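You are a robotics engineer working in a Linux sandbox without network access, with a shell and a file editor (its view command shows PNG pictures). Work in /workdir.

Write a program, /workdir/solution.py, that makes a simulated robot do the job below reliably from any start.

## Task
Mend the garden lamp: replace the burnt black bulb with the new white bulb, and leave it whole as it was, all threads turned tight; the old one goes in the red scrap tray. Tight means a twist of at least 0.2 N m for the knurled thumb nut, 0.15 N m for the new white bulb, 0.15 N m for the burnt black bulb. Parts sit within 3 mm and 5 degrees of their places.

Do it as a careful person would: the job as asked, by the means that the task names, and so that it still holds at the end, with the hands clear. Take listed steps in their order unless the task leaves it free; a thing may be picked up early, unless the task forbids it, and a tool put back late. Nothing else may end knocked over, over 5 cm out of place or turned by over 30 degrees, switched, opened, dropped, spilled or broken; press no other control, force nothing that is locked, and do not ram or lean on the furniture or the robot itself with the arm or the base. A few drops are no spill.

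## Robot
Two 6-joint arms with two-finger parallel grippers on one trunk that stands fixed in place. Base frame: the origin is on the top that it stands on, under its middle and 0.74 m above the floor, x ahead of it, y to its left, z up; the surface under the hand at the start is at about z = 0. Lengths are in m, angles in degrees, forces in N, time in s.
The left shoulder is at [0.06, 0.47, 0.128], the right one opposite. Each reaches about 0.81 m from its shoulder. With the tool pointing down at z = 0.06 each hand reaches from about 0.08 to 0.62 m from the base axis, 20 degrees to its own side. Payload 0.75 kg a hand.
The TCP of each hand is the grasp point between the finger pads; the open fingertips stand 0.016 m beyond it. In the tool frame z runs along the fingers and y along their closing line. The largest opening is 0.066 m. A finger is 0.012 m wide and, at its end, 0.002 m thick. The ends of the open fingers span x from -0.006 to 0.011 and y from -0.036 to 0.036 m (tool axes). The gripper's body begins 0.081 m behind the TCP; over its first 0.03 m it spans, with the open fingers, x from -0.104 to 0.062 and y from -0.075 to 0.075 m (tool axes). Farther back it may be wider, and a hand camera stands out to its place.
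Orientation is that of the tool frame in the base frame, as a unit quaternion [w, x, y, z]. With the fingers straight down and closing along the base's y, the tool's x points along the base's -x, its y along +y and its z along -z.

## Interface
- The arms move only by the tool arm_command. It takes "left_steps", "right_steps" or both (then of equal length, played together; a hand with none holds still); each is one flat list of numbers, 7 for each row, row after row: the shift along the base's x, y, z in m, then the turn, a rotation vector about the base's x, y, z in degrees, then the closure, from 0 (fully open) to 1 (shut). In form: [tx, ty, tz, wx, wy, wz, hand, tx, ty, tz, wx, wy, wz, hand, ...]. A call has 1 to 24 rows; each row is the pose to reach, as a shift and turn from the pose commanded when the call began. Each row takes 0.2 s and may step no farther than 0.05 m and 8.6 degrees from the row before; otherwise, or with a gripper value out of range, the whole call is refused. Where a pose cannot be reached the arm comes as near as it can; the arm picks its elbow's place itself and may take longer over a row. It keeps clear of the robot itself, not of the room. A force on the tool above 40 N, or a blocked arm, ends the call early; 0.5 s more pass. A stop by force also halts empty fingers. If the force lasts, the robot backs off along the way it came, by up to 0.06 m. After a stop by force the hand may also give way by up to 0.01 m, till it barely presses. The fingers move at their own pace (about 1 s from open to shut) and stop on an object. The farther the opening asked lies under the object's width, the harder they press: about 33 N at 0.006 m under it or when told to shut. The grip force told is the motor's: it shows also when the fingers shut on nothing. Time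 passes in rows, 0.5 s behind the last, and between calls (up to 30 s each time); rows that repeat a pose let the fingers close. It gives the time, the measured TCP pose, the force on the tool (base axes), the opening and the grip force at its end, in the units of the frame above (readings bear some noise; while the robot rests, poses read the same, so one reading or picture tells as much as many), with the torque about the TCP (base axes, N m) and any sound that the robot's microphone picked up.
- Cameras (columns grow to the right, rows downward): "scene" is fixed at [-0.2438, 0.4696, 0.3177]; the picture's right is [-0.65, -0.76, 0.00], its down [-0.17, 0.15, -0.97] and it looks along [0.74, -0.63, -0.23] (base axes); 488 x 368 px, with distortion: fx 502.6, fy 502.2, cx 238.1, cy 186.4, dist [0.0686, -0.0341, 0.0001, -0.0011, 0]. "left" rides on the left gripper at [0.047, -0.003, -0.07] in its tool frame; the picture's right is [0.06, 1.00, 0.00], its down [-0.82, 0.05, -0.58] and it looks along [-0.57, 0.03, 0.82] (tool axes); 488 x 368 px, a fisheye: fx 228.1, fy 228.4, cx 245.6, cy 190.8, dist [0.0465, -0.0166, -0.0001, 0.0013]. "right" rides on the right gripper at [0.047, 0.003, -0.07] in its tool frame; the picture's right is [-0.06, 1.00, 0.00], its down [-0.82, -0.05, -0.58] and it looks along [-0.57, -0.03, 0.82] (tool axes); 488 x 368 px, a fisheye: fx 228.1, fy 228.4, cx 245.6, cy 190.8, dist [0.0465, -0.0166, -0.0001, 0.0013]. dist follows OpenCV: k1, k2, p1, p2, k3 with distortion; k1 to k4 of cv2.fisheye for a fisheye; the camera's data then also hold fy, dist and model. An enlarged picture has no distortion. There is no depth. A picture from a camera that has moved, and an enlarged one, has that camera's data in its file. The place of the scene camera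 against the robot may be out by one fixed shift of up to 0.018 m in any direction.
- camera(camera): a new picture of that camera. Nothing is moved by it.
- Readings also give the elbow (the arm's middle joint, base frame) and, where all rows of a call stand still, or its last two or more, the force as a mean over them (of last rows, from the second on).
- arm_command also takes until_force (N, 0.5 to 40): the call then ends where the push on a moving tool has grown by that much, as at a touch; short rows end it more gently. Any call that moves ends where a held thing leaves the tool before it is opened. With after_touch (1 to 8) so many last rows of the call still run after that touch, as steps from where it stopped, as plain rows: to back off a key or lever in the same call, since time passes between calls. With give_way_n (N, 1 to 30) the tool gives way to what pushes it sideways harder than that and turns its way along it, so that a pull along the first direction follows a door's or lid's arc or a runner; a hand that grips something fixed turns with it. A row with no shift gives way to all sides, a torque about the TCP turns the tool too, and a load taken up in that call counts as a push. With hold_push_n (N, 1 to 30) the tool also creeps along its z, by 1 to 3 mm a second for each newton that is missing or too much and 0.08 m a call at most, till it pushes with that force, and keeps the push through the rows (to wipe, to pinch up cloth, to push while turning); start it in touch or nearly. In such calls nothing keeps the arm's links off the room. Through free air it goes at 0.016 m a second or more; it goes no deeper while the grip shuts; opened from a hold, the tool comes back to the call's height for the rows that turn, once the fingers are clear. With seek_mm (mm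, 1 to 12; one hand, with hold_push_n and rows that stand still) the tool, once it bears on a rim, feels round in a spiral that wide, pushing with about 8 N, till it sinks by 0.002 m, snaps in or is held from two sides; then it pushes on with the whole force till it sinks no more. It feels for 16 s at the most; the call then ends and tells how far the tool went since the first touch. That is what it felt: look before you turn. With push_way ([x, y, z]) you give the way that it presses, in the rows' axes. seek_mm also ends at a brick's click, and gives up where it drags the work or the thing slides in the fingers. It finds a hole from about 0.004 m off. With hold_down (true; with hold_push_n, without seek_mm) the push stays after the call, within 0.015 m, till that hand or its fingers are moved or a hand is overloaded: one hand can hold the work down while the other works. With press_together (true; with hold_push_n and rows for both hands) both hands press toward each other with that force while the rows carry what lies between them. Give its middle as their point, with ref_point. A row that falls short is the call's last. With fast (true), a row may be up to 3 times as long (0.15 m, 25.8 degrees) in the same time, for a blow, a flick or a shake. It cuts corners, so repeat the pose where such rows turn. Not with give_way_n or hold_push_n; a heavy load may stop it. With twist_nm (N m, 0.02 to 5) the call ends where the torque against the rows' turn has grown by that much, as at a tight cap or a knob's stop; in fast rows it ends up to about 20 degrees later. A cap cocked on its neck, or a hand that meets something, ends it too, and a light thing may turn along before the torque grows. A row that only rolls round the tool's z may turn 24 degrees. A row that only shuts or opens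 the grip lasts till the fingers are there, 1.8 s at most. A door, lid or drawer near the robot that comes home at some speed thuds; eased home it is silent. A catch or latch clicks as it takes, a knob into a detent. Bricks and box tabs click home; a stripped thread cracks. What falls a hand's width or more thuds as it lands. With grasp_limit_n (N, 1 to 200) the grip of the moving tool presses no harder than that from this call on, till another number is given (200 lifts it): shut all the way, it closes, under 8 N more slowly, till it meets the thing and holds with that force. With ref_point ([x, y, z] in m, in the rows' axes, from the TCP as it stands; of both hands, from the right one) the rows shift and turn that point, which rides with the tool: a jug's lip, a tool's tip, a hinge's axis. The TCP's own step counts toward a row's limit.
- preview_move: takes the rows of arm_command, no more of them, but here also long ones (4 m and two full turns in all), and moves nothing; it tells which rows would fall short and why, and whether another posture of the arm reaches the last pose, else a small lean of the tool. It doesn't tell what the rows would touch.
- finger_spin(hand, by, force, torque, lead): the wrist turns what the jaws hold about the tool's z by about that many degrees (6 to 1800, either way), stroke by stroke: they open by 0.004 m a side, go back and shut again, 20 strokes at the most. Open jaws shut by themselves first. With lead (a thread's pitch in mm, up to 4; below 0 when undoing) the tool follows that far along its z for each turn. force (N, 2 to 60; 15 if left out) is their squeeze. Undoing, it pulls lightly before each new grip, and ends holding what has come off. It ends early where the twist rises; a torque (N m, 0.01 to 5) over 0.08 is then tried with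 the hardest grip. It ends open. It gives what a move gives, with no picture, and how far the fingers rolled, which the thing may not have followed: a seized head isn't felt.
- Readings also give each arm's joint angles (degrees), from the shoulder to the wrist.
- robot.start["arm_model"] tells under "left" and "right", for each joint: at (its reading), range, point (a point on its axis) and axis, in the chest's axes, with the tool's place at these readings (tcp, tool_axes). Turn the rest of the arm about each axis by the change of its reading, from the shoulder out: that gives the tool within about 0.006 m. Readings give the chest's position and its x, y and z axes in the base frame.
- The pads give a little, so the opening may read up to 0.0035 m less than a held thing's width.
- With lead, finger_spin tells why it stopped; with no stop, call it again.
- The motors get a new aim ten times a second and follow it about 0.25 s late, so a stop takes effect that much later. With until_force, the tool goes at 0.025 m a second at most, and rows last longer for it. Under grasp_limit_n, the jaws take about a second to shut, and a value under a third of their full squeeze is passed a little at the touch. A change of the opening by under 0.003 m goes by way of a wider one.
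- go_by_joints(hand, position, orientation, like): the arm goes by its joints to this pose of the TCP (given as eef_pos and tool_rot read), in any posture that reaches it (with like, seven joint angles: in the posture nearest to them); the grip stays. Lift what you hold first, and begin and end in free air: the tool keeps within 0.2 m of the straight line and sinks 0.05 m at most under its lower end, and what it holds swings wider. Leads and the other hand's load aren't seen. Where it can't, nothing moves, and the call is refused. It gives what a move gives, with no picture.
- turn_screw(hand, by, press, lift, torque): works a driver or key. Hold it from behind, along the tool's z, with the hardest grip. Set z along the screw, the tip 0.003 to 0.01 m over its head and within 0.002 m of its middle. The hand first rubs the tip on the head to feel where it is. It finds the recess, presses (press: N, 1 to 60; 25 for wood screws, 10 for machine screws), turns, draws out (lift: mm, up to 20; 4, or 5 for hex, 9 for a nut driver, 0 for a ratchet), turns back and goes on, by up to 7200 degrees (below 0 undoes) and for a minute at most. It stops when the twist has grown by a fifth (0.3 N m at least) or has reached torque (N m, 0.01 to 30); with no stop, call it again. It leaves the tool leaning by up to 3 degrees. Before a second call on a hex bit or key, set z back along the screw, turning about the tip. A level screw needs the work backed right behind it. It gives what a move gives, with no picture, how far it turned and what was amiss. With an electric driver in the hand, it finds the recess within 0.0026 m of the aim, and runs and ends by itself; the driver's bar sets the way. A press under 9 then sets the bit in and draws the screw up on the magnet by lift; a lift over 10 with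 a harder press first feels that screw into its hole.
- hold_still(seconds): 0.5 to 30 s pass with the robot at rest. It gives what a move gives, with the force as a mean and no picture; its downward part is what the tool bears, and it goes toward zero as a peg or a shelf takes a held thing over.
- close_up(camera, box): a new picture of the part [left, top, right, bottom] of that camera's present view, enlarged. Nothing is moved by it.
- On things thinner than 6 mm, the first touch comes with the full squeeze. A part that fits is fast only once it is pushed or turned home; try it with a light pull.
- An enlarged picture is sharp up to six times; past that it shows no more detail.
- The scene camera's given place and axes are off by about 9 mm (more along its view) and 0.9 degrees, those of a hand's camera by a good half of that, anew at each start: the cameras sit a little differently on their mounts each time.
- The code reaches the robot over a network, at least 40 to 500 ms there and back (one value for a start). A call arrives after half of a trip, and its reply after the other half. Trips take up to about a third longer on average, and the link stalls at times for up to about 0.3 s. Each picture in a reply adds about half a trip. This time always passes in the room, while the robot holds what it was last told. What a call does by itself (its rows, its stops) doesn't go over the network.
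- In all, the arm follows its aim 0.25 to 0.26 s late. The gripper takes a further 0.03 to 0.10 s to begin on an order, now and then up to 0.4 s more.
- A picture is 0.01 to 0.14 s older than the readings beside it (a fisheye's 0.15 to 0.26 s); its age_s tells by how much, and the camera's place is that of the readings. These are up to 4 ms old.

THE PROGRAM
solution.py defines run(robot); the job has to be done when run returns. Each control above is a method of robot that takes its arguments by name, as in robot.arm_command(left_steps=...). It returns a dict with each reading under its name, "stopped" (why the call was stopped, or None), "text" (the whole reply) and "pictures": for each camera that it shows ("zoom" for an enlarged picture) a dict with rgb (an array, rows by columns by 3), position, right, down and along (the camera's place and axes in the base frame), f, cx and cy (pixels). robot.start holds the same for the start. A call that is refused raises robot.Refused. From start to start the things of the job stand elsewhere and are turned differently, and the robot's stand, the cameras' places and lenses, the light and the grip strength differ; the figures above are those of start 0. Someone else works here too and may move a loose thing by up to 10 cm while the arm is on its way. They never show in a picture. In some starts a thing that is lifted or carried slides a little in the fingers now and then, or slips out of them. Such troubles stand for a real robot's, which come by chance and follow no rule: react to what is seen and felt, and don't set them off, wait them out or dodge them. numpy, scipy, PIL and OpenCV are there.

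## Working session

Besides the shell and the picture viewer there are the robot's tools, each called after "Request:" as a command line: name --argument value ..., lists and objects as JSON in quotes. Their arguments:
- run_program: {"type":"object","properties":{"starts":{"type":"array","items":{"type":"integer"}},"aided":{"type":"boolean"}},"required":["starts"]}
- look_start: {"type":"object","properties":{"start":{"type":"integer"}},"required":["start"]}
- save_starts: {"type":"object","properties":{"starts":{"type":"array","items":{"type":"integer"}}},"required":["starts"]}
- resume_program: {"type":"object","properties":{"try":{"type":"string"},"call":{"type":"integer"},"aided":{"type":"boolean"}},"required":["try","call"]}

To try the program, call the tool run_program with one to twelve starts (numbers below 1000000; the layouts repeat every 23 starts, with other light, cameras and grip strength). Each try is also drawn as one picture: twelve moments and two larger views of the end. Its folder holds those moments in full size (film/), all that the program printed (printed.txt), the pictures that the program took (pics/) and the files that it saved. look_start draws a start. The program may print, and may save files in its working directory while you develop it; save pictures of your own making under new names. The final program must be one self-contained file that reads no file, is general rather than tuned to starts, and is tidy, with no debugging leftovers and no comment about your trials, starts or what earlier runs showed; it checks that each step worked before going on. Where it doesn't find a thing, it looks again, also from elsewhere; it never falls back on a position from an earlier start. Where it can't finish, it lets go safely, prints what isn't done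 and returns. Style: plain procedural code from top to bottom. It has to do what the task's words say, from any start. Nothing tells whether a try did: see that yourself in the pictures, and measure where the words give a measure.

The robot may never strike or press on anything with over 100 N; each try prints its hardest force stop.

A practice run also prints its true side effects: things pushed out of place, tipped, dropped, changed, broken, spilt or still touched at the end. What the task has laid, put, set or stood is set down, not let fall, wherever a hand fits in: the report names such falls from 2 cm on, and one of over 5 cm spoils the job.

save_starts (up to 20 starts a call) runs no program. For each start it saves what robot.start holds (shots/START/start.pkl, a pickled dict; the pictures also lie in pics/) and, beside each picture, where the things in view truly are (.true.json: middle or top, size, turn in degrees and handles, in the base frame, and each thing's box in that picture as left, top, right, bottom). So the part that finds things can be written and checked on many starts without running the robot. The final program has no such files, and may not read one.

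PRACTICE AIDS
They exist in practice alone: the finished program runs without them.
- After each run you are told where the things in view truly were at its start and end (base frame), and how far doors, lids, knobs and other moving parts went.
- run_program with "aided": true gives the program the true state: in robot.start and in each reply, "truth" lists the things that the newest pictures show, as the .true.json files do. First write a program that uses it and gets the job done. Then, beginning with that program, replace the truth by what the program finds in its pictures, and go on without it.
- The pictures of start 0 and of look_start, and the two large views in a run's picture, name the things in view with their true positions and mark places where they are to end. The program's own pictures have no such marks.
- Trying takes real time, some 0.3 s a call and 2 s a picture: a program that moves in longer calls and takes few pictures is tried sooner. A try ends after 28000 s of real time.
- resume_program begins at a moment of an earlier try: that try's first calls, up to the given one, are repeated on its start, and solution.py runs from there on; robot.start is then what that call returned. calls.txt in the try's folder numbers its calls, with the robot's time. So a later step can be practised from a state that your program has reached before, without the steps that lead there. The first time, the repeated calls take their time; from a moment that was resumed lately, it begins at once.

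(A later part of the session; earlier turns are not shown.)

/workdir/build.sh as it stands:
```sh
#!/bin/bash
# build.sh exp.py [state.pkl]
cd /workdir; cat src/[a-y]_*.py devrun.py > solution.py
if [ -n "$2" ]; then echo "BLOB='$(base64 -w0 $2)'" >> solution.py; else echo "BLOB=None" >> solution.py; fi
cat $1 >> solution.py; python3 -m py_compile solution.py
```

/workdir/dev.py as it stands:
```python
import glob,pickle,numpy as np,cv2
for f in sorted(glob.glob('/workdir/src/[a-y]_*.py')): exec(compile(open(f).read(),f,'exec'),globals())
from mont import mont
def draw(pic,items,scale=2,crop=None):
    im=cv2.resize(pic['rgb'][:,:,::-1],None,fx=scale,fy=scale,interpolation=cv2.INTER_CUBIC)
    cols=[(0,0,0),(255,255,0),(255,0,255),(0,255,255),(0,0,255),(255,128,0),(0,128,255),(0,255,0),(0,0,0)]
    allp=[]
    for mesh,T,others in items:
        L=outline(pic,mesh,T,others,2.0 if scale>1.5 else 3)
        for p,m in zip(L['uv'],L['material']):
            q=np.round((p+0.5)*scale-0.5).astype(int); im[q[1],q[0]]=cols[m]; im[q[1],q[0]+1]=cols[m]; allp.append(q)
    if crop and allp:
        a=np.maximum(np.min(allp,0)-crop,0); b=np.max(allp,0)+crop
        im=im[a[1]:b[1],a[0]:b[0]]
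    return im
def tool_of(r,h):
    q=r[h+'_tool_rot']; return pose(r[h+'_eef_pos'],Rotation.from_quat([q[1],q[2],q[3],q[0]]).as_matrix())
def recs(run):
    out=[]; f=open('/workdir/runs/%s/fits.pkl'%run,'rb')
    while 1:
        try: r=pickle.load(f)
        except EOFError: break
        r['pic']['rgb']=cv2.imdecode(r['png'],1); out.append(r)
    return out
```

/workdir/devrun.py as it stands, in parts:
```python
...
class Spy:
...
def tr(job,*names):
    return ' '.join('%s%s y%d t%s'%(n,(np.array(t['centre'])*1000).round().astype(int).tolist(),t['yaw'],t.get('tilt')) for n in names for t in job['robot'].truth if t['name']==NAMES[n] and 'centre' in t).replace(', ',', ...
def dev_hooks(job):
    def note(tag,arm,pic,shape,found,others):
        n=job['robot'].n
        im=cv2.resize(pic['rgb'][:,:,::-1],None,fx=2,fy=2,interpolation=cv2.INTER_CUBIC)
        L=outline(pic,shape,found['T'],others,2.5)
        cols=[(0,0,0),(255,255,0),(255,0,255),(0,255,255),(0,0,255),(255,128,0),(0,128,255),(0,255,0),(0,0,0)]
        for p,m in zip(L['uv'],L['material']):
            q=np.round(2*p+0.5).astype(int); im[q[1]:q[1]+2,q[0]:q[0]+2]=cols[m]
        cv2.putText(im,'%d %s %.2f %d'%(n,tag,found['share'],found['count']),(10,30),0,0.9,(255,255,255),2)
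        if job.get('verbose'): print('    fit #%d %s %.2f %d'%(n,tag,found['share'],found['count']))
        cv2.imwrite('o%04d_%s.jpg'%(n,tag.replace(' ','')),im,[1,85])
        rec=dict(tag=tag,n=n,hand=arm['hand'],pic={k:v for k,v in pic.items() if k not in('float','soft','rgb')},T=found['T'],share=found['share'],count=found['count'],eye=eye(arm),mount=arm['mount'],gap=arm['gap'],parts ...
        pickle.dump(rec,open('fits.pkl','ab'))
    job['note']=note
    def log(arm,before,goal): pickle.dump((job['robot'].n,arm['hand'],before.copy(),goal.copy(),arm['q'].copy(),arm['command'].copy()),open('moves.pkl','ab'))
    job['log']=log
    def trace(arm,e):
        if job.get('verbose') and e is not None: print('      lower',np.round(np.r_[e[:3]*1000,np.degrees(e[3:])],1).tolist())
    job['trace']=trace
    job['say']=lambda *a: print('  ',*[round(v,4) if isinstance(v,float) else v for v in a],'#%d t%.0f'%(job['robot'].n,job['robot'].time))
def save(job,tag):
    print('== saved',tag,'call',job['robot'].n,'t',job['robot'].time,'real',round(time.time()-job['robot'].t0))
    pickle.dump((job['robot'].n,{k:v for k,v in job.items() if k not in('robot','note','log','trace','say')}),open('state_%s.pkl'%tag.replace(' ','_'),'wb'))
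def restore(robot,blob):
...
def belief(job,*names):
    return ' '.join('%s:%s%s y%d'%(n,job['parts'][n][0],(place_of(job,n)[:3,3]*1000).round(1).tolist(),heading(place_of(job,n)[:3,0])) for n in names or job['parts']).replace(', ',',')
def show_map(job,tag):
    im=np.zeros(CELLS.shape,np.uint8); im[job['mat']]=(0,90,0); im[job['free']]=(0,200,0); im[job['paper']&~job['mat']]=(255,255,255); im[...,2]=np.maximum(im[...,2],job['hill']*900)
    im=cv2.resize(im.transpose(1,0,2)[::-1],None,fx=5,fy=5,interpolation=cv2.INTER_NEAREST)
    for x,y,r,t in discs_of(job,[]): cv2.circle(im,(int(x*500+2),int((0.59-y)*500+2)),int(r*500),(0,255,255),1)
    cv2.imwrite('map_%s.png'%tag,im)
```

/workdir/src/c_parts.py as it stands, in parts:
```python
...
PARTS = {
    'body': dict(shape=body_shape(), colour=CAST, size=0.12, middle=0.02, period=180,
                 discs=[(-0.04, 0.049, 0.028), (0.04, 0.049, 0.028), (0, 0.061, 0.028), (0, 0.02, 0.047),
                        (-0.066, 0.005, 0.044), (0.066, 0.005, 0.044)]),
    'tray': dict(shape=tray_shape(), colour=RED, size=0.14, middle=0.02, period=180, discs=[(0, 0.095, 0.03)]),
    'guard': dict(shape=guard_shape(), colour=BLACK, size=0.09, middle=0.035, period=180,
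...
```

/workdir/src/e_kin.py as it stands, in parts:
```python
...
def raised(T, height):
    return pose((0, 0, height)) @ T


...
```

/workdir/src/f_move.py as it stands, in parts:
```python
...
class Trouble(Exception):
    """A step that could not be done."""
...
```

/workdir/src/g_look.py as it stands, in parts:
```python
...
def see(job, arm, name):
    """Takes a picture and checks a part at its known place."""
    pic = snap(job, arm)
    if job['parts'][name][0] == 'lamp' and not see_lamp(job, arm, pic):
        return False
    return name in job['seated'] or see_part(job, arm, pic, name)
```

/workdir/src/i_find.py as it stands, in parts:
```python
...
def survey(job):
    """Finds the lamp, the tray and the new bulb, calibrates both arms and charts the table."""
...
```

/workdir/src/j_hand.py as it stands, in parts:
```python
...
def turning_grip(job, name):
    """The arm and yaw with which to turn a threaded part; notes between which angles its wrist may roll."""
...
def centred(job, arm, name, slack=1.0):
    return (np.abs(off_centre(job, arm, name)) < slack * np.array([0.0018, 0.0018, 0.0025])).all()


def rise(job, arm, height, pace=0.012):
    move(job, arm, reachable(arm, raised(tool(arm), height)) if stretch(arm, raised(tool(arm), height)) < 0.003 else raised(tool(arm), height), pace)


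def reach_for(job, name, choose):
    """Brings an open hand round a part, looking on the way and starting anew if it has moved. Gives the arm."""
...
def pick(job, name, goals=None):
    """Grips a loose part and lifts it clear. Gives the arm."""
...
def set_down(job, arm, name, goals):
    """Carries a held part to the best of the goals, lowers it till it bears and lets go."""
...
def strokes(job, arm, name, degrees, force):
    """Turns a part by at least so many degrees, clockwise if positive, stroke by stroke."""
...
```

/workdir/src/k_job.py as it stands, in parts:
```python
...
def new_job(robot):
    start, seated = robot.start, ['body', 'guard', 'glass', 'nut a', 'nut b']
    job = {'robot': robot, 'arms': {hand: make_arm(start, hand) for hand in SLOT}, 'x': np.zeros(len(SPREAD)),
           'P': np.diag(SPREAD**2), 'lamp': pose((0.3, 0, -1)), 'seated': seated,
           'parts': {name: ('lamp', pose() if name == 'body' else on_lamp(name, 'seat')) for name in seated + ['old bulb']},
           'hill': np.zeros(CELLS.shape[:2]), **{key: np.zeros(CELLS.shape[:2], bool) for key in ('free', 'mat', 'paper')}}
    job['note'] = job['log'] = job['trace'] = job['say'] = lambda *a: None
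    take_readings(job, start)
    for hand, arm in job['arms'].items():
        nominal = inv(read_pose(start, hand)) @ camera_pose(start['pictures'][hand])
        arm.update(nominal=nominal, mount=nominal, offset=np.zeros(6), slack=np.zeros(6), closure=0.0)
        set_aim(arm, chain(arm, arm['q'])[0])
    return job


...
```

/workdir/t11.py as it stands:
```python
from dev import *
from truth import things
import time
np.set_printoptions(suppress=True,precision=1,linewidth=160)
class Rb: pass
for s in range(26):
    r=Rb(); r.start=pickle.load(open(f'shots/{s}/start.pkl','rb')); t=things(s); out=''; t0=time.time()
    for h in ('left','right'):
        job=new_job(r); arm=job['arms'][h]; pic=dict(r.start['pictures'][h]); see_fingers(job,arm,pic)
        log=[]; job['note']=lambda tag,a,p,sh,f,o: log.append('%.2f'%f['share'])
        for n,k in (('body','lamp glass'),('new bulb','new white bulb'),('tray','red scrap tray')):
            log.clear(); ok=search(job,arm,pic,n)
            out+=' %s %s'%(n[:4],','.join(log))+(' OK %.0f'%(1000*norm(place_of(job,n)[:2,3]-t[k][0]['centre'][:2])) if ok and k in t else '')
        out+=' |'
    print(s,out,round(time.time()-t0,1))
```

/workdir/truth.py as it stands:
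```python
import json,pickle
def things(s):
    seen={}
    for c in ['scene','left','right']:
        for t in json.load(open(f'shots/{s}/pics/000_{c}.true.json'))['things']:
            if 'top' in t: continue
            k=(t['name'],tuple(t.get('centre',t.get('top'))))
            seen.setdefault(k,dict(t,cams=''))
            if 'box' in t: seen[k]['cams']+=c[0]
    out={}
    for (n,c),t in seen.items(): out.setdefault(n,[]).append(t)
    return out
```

```bash
cd /workdir
cat >> src/k_job.py <<'E'


def height_on_lamp(job, name):
    return job['parts'][name][1][2, 3]


def unscrew(job, name):
    """Turns a part until it lies loose at the start of its thread."""
    part = PARTS[name]
    arm = reach_for(job, name, lambda: turning_grip(job, name))
    job['seated'] = [n for n in job['seated'] if n != name]
    strokes(job, arm, name, -100, part['force'])
    for attempt in range(8):
        if not see(job, arm, name):
            raise Trouble('the %s is not where it should be' % name)
        left = (part['rest'] - height_on_lamp(job, name)) / part['pitch'] * 360
        job['say']('unscrew', name, left)
        if not centred(job, arm, name, 1.5):
            arm = reach_for(job, name, lambda: turning_grip(job, name))
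        strokes(job, arm, name, -np.clip(left + 150, 180, 1100), 9)
        job['parts'][name] = 'lamp', raised(job['parts'][name][1], np.clip(left, 0, 1100) / 360 * part['pitch'])
        if left < 900:
            return
    raise Trouble('the %s does not come undone' % name)
E
sed -i "s/job\['note'\] = job\['log'\] = job\['trace'\] =/job['note'] = job['log'] = job['trace'] = job['say'] =/" src/k_job.py
python3 - <<'E'
s=open('/workdir/devrun.py').read()
s=s.replace("    job['trace']=trace\n","    job['trace']=trace\n    job['say']=lambda *a: print('  ',*[round(v,4) if isinstance(v,float) else v for v in a],'#%d t%.0f'%(job['robot'].n,job['robot'].time))\n").replace("'log','trace')","'log','trace','say')")
open('/workdir/devrun.py','w').write(s)
E
cat > exp.py <<'E'
def run(robot):
    robot=Spy(robot); job=new_job(robot); dev_hooks(job)
    survey(job); show_map(job,'a'); print(job['x']); print(belief(job,'body','new bulb','tray')); save(job,'survey')
    job['verbose']=1
    for n in ('nut a','nut b'):
        unscrew(job,n); print(belief(job,n),tr(job,'nut')); save(job,n+' loose')
        arm=pick(job,n); print(belief(job,n),tr(job,'nut'))
        set_down(job,arm,n,table_poses); print(belief(job,n)); rise(job,arm,0.04); see(job,arm,n); print(belief(job,n),tr(job,'nut')); save(job,n+' off')
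        job['verbose']=0
E
./build.sh exp.py
```

```text
(no output)
```

Request:
run_program --starts '[0]' --aided true

```text
start 0: the program crashed; ended at 261 s after 129 calls; force stops 1, the hardest at 40 N; side effects: gl nut is still touched; picture: runs/019_start0/film.png
truly, at the start (base frame, m): cast lamp body middle [0.371, -0.11, 0.024], turned -123.0 degrees; lamp glass middle [0.365, -0.108, 0.064], turned -123.0 degrees; wire lamp guard middle [0.365, -0.108, 0.078], turned -123.0 degrees; new white bulb middle [0.157, 0.06, 0.038], turned -25.0 degrees; knurled thumb nut middle [0.401, -0.052, 0.04], turned -123.0 degrees; knurled thumb nut middle [0.329, -0.163, 0.04], turned -123.0 degrees; burnt black bulb middle [0.365, -0.108, 0.059], turned -123.0 degrees; red scrap tray top [0.32, -0.32, 0.004], turned -90.0 degrees; bulb block middle [0.33, 0.195, 0.014], turned -90.0 degrees; leaflet middle [0.583, 0.012, 0.133], turned -92.0 degrees; red scrap tray middle [0.32, -0.32, 0.015], turned -90.0 degrees; blue cartridge fuse middle [0.38, 0.372, 0.03], turned -90.0 degrees
truly, at the end (base frame, m): cast lamp body middle [0.374, -0.089, 0.06], turned -113.0 degrees; lamp glass middle [0.362, -0.107, 0.096], turned -113.0 degrees; wire lamp guard middle [0.361, -0.113, 0.108], turned -113.0 degrees; new white bulb middle [0.157, 0.06, 0.038], turned -25.0 degrees; knurled thumb nut middle [0.387, -0.044, 0.111], turned 60.0 degrees; knurled thumb nut middle [0.343, -0.148, 0.044], turned -113.0 degrees; burnt black bulb middle [0.363, -0.104, 0.092], turned -113.0 degrees; red scrap tray top [0.32, -0.32, 0.004], turned -90.0 degrees; porcelain screw cap middle [0.293, 0.443, 0.019], turned -90.0 degrees; leaflet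 middle [0.583, 0.012, 0.133], turned -92.0 degrees; porcelain screw cap middle [0.225, 0.477, 0.019], turned -90.0 degrees; porcelain screw cap middle [0.293, 0.511, 0.019], turned -90.0 degrees; grey cartridge fuse middle [0.38, 0.454, 0.03], turned -90.0 degrees; green cartridge fuse middle [0.38, 0.413, 0.03], turned -90.0 degrees; yellow cartridge fuse middle [0.38, 0.495, 0.03], turned -90.0 degrees; blue cartridge fuse middle [0.38, 0.372, 0.03], turned -90.0 degrees
-0.2, 0.1]
    fit #65 lamp 0.83 521
    fit #69 lamp 0.75 350
    fit #69 nut a 0.91 104
   unscrew nut a 1833.1739 #69 t100
    fit #81 lamp 0.81 339
    fit #81 nut a 0.93 109
   unscrew nut a 1086.8695 #81 t148
    fit #84 lamp 0.79 380
    fit #84 nut a 0.90 108
      lower [-0.3, 2.0, -5.9, 0.7, -0.4, 0.3]
      lower [-0.1, 0.4, -2.7, 0.5, -0.2, 0.1]
      lower [-0.6, -0.7, -0.8, 0.2, 0.0, 0.0]
      lower [0.9, 1.0, 3.5, 0.5, -0.2, -0.0]
    fit #89 lamp 0.80 404
    fit #89 nut a 0.92 102
    fit #104 lamp 0.76 332
    fit #104 nut a 0.88 111
   unscrew nut a 177.7516 #104 t219
    fit #107 lamp 0.77 379
    fit #107 nut a 0.92 113
      lower [0.1, 1.5, -4.5, 0.7, -0.3, 0.1]
      lower [-0.3, 0.7, -0.7, 0.4, -0.1, 0.3]
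      lower [-0.3, 0.6, -0.6, 0.4, -0.0, 0.1]
    fit #111 lamp 0.78 427
    fit #111 nut a 0.94 101
nut a:lamp[399.4,-47.2,38.2] y58 nut[398,-51,46] y56 t0 nut[330,-163,40] y-121 t0
== saved nut a loose call 117 t 247.9 real 398
    fit #120 lamp 0.77 404
    fit #120 nut a 0.90 104
      lower [0.3, 0.0, -11.2, 0.0, 0.0, -0.0]
      lower [0.4, 0.6, -5.6, 0.2, 0.0, -0.1]
      lower [-0.1, -0.3, -0.5, 0.3, -0.0, -0.1]
    fit #124 lamp 0.77 426
    fit #124 nut a 0.91 100
    fit #127 nut a 0.77 94
nut a:right[397.7,-50.6,45.4] y58 nut[397,-53,53] y55 t3 nut[329,-165,40] y-121 t3
   #129 arm_command: stops so far: 1, the hardest at 40 N | stopped in row 4 (right hand): the force on the tool passed its limit at 40 N (the readings are from after the stop); the commanded pose is now the measured one STOP stopped in row 4 (right hand): the force
Traceback (most recent call last):
  File "solution.py", line 1404, in run
    set_down(job,arm,n,table_poses); print(belief(job,n)); rise(job,arm,0.04); see(job,arm,n); print(belief(job,n),tr(job,'nut')); save(job,n+' off')
    ~~~~~~~~^^^^^^^^^^^^^^^^^^^^^^^
  File "solution.py", line 1277, in set_down
    travel(job, arm, raised(T, 0.04))
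    ~~~~~~^^^^^^^^^^^^^^^^^^^^^^^^^^^
  File "solution.py", line 905, in travel
    move(job, arm, P, 0.022 if name else 0.035)
    ~~~~^^^^^^^^^^^^^^^^^^^^^^^^^^^^^^^^^^^^^^^
  File "solution.py", line 611, in move
    raise Trouble('the %s arm was stopped on its way' % arm['hand'])
<run_path>.Trouble: the right arm was stopped on its way
```

```bash
cd /workdir && ls && wc -l src/*
```

```text
__pycache__
ba.py
build.sh
col.py
d6_1.pkl
d6_24.pkl
dev.py
devrun.py
exp.py
fing.pkl
handeye6.pkl
lamp1.pkl
lamp2.pkl
layouts.txt
model0.py
mont.py
pics
runs
shots
solution.py
src
start0
t1.py
t10.py
t11.py
t2.py
t3.py
t4.py
t5.py
t6.py
t7.py
t8.py
t9.py
truth.py
v
   92 src/a_geom.py
   60 src/b_mesh.py
   92 src/c_parts.py
  154 src/d_fit.py
   98 src/e_kin.py
  169 src/f_move.py
  156 src/g_look.py
  102 src/h_way.py
  112 src/i_find.py
  266 src/j_hand.py
   41 src/k_job.py
 1342 total
```

```bash
cd /workdir && cat src/a_geom.py src/b_mesh.py src/c_parts.py
```

```text
import numpy as np
import cv2
from scipy import ndimage
from scipy.optimize import lsq_linear
from scipy.spatial.transform import Rotation


# ---------------------------------------------------------------- poses

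def pose(p=(0, 0, 0), R=None):
    T = np.eye(4)
    T[:3, 3] = p
    if R is not None:
        T[:3, :3] = R
    return T


def rot(v):
    return Rotation.from_rotvec(np.array(v, float)).as_matrix()


def rotvec(R):
    return Rotation.from_matrix(np.array(R[:3, :3])).as_rotvec()


def rot_z(degrees):
    return rot([0, 0, np.radians(degrees)])


def inv(T):
    return pose(-T[:3, :3].T @ T[:3, 3], T[:3, :3].T)


def apply(T, P):
    return np.asarray(P, float) @ T[:3, :3].T + T[:3, 3]


def unit(v):
    v = np.asarray(v, float)
    return v / (np.linalg.norm(v, axis=-1, keepdims=True) + 1e-12)


def norm(v):
    return float(np.linalg.norm(v))


def wrap(degrees):
    return (degrees + 180.0) % 360.0 - 180.0


def heading(v):
    return float(np.degrees(np.arctan2(v[1], v[0])))


# ---------------------------------------------------------------- cameras

def camera_pose(pic):
    axes = np.column_stack([pic['right'], pic['down'], pic['along']])
    return pose(pic['position'], Rotation.from_matrix(axes).as_matrix())


def project(pic, P):
    """Pixels of points given in the camera's frame."""
    x, y, z = np.moveaxis(P, -1, 0)
    r = np.hypot(x, y) + 1e-12
    if pic.get('model') == 'fisheye':
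        k, t = pic['dist'], np.arctan2(r, z)
        t = np.minimum(t, 1.5)
        s = t * (1 + k[0] * t**2 + k[1] * t**4 + k[2] * t**6 + k[3] * t**8) / r
    else:
        s = 1 / np.maximum(z, 1e-3)
        if pic.get('model') == 'radial':
            k, t = pic['dist'], np.minimum(r * s, 1.0)
            s = s * (1 + k[0] * t**2 + k[1] * t**4)
    return np.stack([pic['cx'] + pic['f'] * x * s, pic['cy'] + pic.get('fy', pic['f']) * y * s], -1)


def sight(pic, uv):
    """Unit rays, in the camera's frame, through these pixels."""
    uv = np.asarray(uv, float)
    x, y = (uv[..., 0] - pic['cx']) / pic['f'], (uv[..., 1] - pic['cy']) / pic.get('fy', pic['f'])
    r = np.hypot(x, y) + 1e-12
    angles = np.linspace(0, 1.45, 300)
    rays = np.column_stack([np.sin(angles), 0 * angles, np.cos(angles)])
    t = np.interp(r, (project(pic, rays)[:, 0] - pic['cx']) / pic['f'], angles)
    return np.stack([np.sin(t) * x / r, np.sin(t) * y / r, np.cos(t)], -1)


def sample(image, uv):
    """Colours at these (fractional) pixels; uv has the shape (a, b, 2)."""
    uv = uv.astype(np.float32)
    return cv2.remap(image, uv[..., 0], uv[..., 1], cv2.INTER_LINEAR, borderMode=cv2.BORDER_REPLICATE)


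# ---------------------------------------------------------------- shapes

MAT, CAST, BRASS, BLACK, WHITE, GLASS, STEEL, RED, HIDDEN = range(9)
# For each material, the mix of red, green and blue in which it stands out.
TINT = np.array([[0, 0, 0], [0, -1, 1], [.6, 0, -.6], [-.33, -.33, -.33], [.3, 0, .3],
                 [.6, -.6, .6], [.6, -1, .6], [.6, -.6, 0], [0, 0, 0]], np.float32)


def solid(grid, material):
    """A closed surface from rings of points; each ring joins the next, the last the first."""
    m, n = grid.shape[:2]
    index = np.arange(m * n).reshape(m, n)
    beside, above = np.roll(index, -1, 1), np.roll(index, -1, 0)
    quads = np.stack([index, beside, np.roll(beside, -1, 0), above], -1).reshape(-1, 4)
    edges = np.concatenate([np.stack([index, beside, index, np.roll(index, 1, 0)], -1).reshape(-1, 4),
                            np.stack([above, index, index, np.roll(index, 1, 1)], -1).reshape(-1, 4)])
    return {'points': grid.reshape(-1, 3), 'quads': quads, 'edges': edges, 'material': np.full(m * n, material)}


def joined(*meshes):
    first = np.cumsum([0] + [len(m['points']) for m in meshes])
    return {key: np.concatenate([m[key] + (f if key in ('quads', 'edges') else 0) for m, f in zip(meshes, first)])
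            for key in meshes[0]}


def moved(T, mesh):
    return dict(mesh, points=apply(T, mesh['points']))


def lathe(profile, material, n=32, x=0.0, stretch=0.0, hollow=False):
    """A turned part from its (radius, height) outline in mm, drawn out along x by stretch."""
    if not hollow:
        profile = [(0.01, profile[0][1])] + list(profile) + [(0.01, profile[-1][1])]
    angle, shift = np.arange(n) * 2 * np.pi / n, 0.0
    if stretch:
        half = np.linspace(-np.pi / 2, np.pi / 2, n // 2 + 1)
        angle, shift = np.r_[half, half + np.pi], np.repeat([stretch, -stretch], len(half))
    rings = [np.column_stack([x + shift + r * np.cos(angle), r * np.sin(angle), z + 0 * angle]) for r, z in profile]
    return solid(np.array(rings) / 1000, material)


def loft(rings, material):
    """A solid through these cross-sections (mm), each counter-clockwise seen from the next."""
    rings = np.array(rings, float)
    caps = [r.mean(0) + (r - r.mean(0)) * 1e-3 for r in (rings[0], rings[-1])]
    return solid(np.concatenate([[caps[0]], rings, [caps[1]]]) / 1000, material)


def slab(x0, x1, y0, y1, z0, z1, material):
    return loft([[(x0, y0, z), (x1, y0, z), (x1, y1, z), (x0, y1, z)] for z in (z0, z1)], material)


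def wire(path, side, radius, material):
    """A round wire along a plane path (mm); side is the normal of that plane."""
    path = np.array(path, float)
    across = np.cross(unit(np.gradient(path, axis=0)), side)
    angle = np.arange(8)[:, None] * np.pi / 4
    return loft([p + radius * (np.cos(angle) * side + np.sin(angle) * a) for p, a in zip(path, across)], material)


def dome(radius, height, last=80, first=0):
    return [(radius * np.cos(a), height + radius * np.sin(a)) for a in np.radians(np.arange(first, last + 1, 10))]


def body_shape():
    return joined(lathe([(48.15, 2.8), (48.15, 18), (44.8, 21.4)], CAST, 26, stretch=39.9),
                  lathe([(35, 21), (41.4, 21), (41.4, 28), (35, 28)], CAST, hollow=True),
                  lathe([(34.5, 21), (34.5, 21.5)], HIDDEN),
                  lathe([(15, 21), (19, 21), (19, 47), (15, 47)], WHITE, hollow=True),
                  *[lathe([(10.3, 21), (10.3, 28)], CAST, 12, x=x) for x in (-66, 66)],
                  *[lathe([(3, 28), (3, 42.3), (2, 43.5)], BRASS, 12, x=x) for x in (-66, 66)])


def guard_shape():
    bend = [(35.0, 4)] + [(35 * np.cos(a), 59.2 + 29.6 * np.sin(a)) for a in np.radians(np.linspace(0, 72, 7))]
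    bars = [wire([(r * np.cos(a), r * np.sin(a), z) for r, z in bend], np.array([-np.sin(a), np.cos(a), 0]), 1.8, BLACK)
            for a in np.radians([45, 135, 225, 315])]
    hoop = [(35.2 + 1.54 * np.cos(a), 44.4 + 1.54 * np.sin(a)) for a in np.arange(6) * np.pi / 3]
    return joined(lathe([(29.3, 0), (40.66, 0), (40.66, 4.1), (29.3, 4.1)], BLACK, hollow=True),
                  slab(36, 76, -9.66, 9.66, 0, 4.1, BLACK), slab(-76, -36, -9.66, 9.66, 0, 4.1, BLACK),
                  lathe([(11.66, 83.2), (11.66, 97.3)], BLACK, 24), lathe(hoop, BLACK, 12, hollow=True), *bars)


def glass_shape():
    return lathe([(34, 0), (34, 7), (27.5, 7)] + dome(27.5, 59.5), GLASS, 24)


def bulb_shape(material):
    return joined(lathe([(4, 0), (11, 5), (13, 7), (13, 22)], STEEL, 24),
                  lathe([(13, 22), (13.8, 27), (16, 33), (19.5, 41)] + dome(22.4, 53.5, first=-20), material, 32))


def nut_shape():
    return joined(lathe([(7.2, 0), (7.2, 6.1), (12.65, 6.1), (12.65, 15)], BRASS, 24), lathe([(3, 15), (3, 15.1)], BLACK, 12))


def tray_shape():
    def ring(x, y, z):
        corners = [(a * (x - 10), b * (y - 10), 90 * k) for k, (a, b) in enumerate([(1, 1), (-1, 1), (-1, -1), (1, -1)])]
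        return [(cx + 10 * np.cos(t), cy + 10 * np.sin(t), z) for cx, cy, first in corners for t in np.radians(first + np.arange(0, 91, 30))]
    return loft([ring(61, 71, 0), ring(65, 75, 30)], RED)


def finger_shape(gap):
    """Both fingers in the tool's frame."""
    y = gap * 500
    rings = [[(-20, y + 5.1, -34), (17, y + 5.1, -34), (18.3, y + 23.3, -34), (-21.1, y + 23.3, -34)],
             [(-1.8, y, 16), (8.2, y, 16), (8.2, y + 1.5, 16), (-1.8, y + 1.5, 16)]]
    return joined(loft(rings, BLACK), loft([[(a, -b, c) for a, b, c in ring[::-1]] for ring in rings], BLACK),
                  slab(-25, 25, y + 2, y + 30, -65, -28, HIDDEN), slab(-25, 25, -y - 30, -y - 2, -65, -28, HIDDEN))


def recoloured(mesh, material):
    return dict(mesh, material=np.full_like(mesh['material'], material))


# What is known of each kind of thing; heights count from its foot.
#   colour, size, middle   how it shows from afar: material, width and height of the patch
#   period                 the turn after which it looks the same, 0 if it is round
#   discs                  the room it takes: x, radius and top of upright cylinders
#   grip, pad              the height at which it is held, and that point in the tool's frame
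#   width, opening, force  the fingers' gap on it and round it, and their squeeze when carrying it
#   seat, rest, entry      height of its foot over the lamp's: fixed, lying loose, and just touching on the way down
#   pitch, tight           its thread, and the twist to which it is tightened
NUT = dict(shape=nut_shape(), colour=BRASS, size=0.025, middle=0.012, period=0, discs=[(0, 0.013, 0.015)],
           grip=0.0105, pad=(0.0015, 0, 0.0095), width=0.0258, opening=0.036, force=30,
           seat=0.033, rest=0.0387, entry=0.0435, pitch=0.001, tight=0.38)
BULB = dict(size=0.045, middle=0.05, period=0, discs=[(0, 0.023, 0.076)],
            grip=0.0535, pad=(0.0, 0, 0.002), width=0.043, opening=0.058, force=15,
            seat=0.021, rest=0.03, entry=0.047, pitch=0.0036, tight=0.28)
PARTS = {
    'body': dict(shape=body_shape(), colour=CAST, size=0.12, middle=0.02, period=180,
                 discs=[(-0.04, 0.049, 0.028), (0.04, 0.049, 0.028), (0, 0.061, 0.028), (0, 0.02, 0.047),
                        (-0.066, 0.005, 0.044), (0.066, 0.005, 0.044)]),
    'tray': dict(shape=tray_shape(), colour=RED, size=0.14, middle=0.02, period=180, discs=[(0, 0.095, 0.03)]),
    'guard': dict(shape=guard_shape(), colour=BLACK, size=0.09, middle=0.035, period=180,
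                  discs=[(0, 0.037, 0.085), (0, 0.02, 0.097), (-0.06, 0.018, 0.004), (0.06, 0.018, 0.004)],
                  grip=0.093, pad=(0.003, 0, 0.0105), width=0.0236, opening=0.036, force=33,
                  seat=0.029, rest=0.029, entry=0.0435, clear=0.11),
    'glass': dict(shape=glass_shape(), colour=GLASS, size=0.065, middle=0.04, period=0, discs=[(0, 0.034, 0.087)],
                  grip=0.048, pad=(0.002, 0, 0.01), width=0.055, opening=0.066, force=18,
                  seat=0.021, rest=0.021, entry=0.029, clear=0.099),
    'nut a': dict(NUT, x=0.066), 'nut b': dict(NUT, x=-0.066),
    'old bulb': dict(BULB, shape=bulb_shape(BLACK), colour=BLACK),
    'new bulb': dict(BULB, shape=bulb_shape(WHITE), colour=WHITE)}


def on_lamp(name, level):
    """Pose of a part in the lamp's frame with its foot at one of its named heights."""
    return pose((PARTS[name].get('x', 0), 0, PARTS[name][level]))
```

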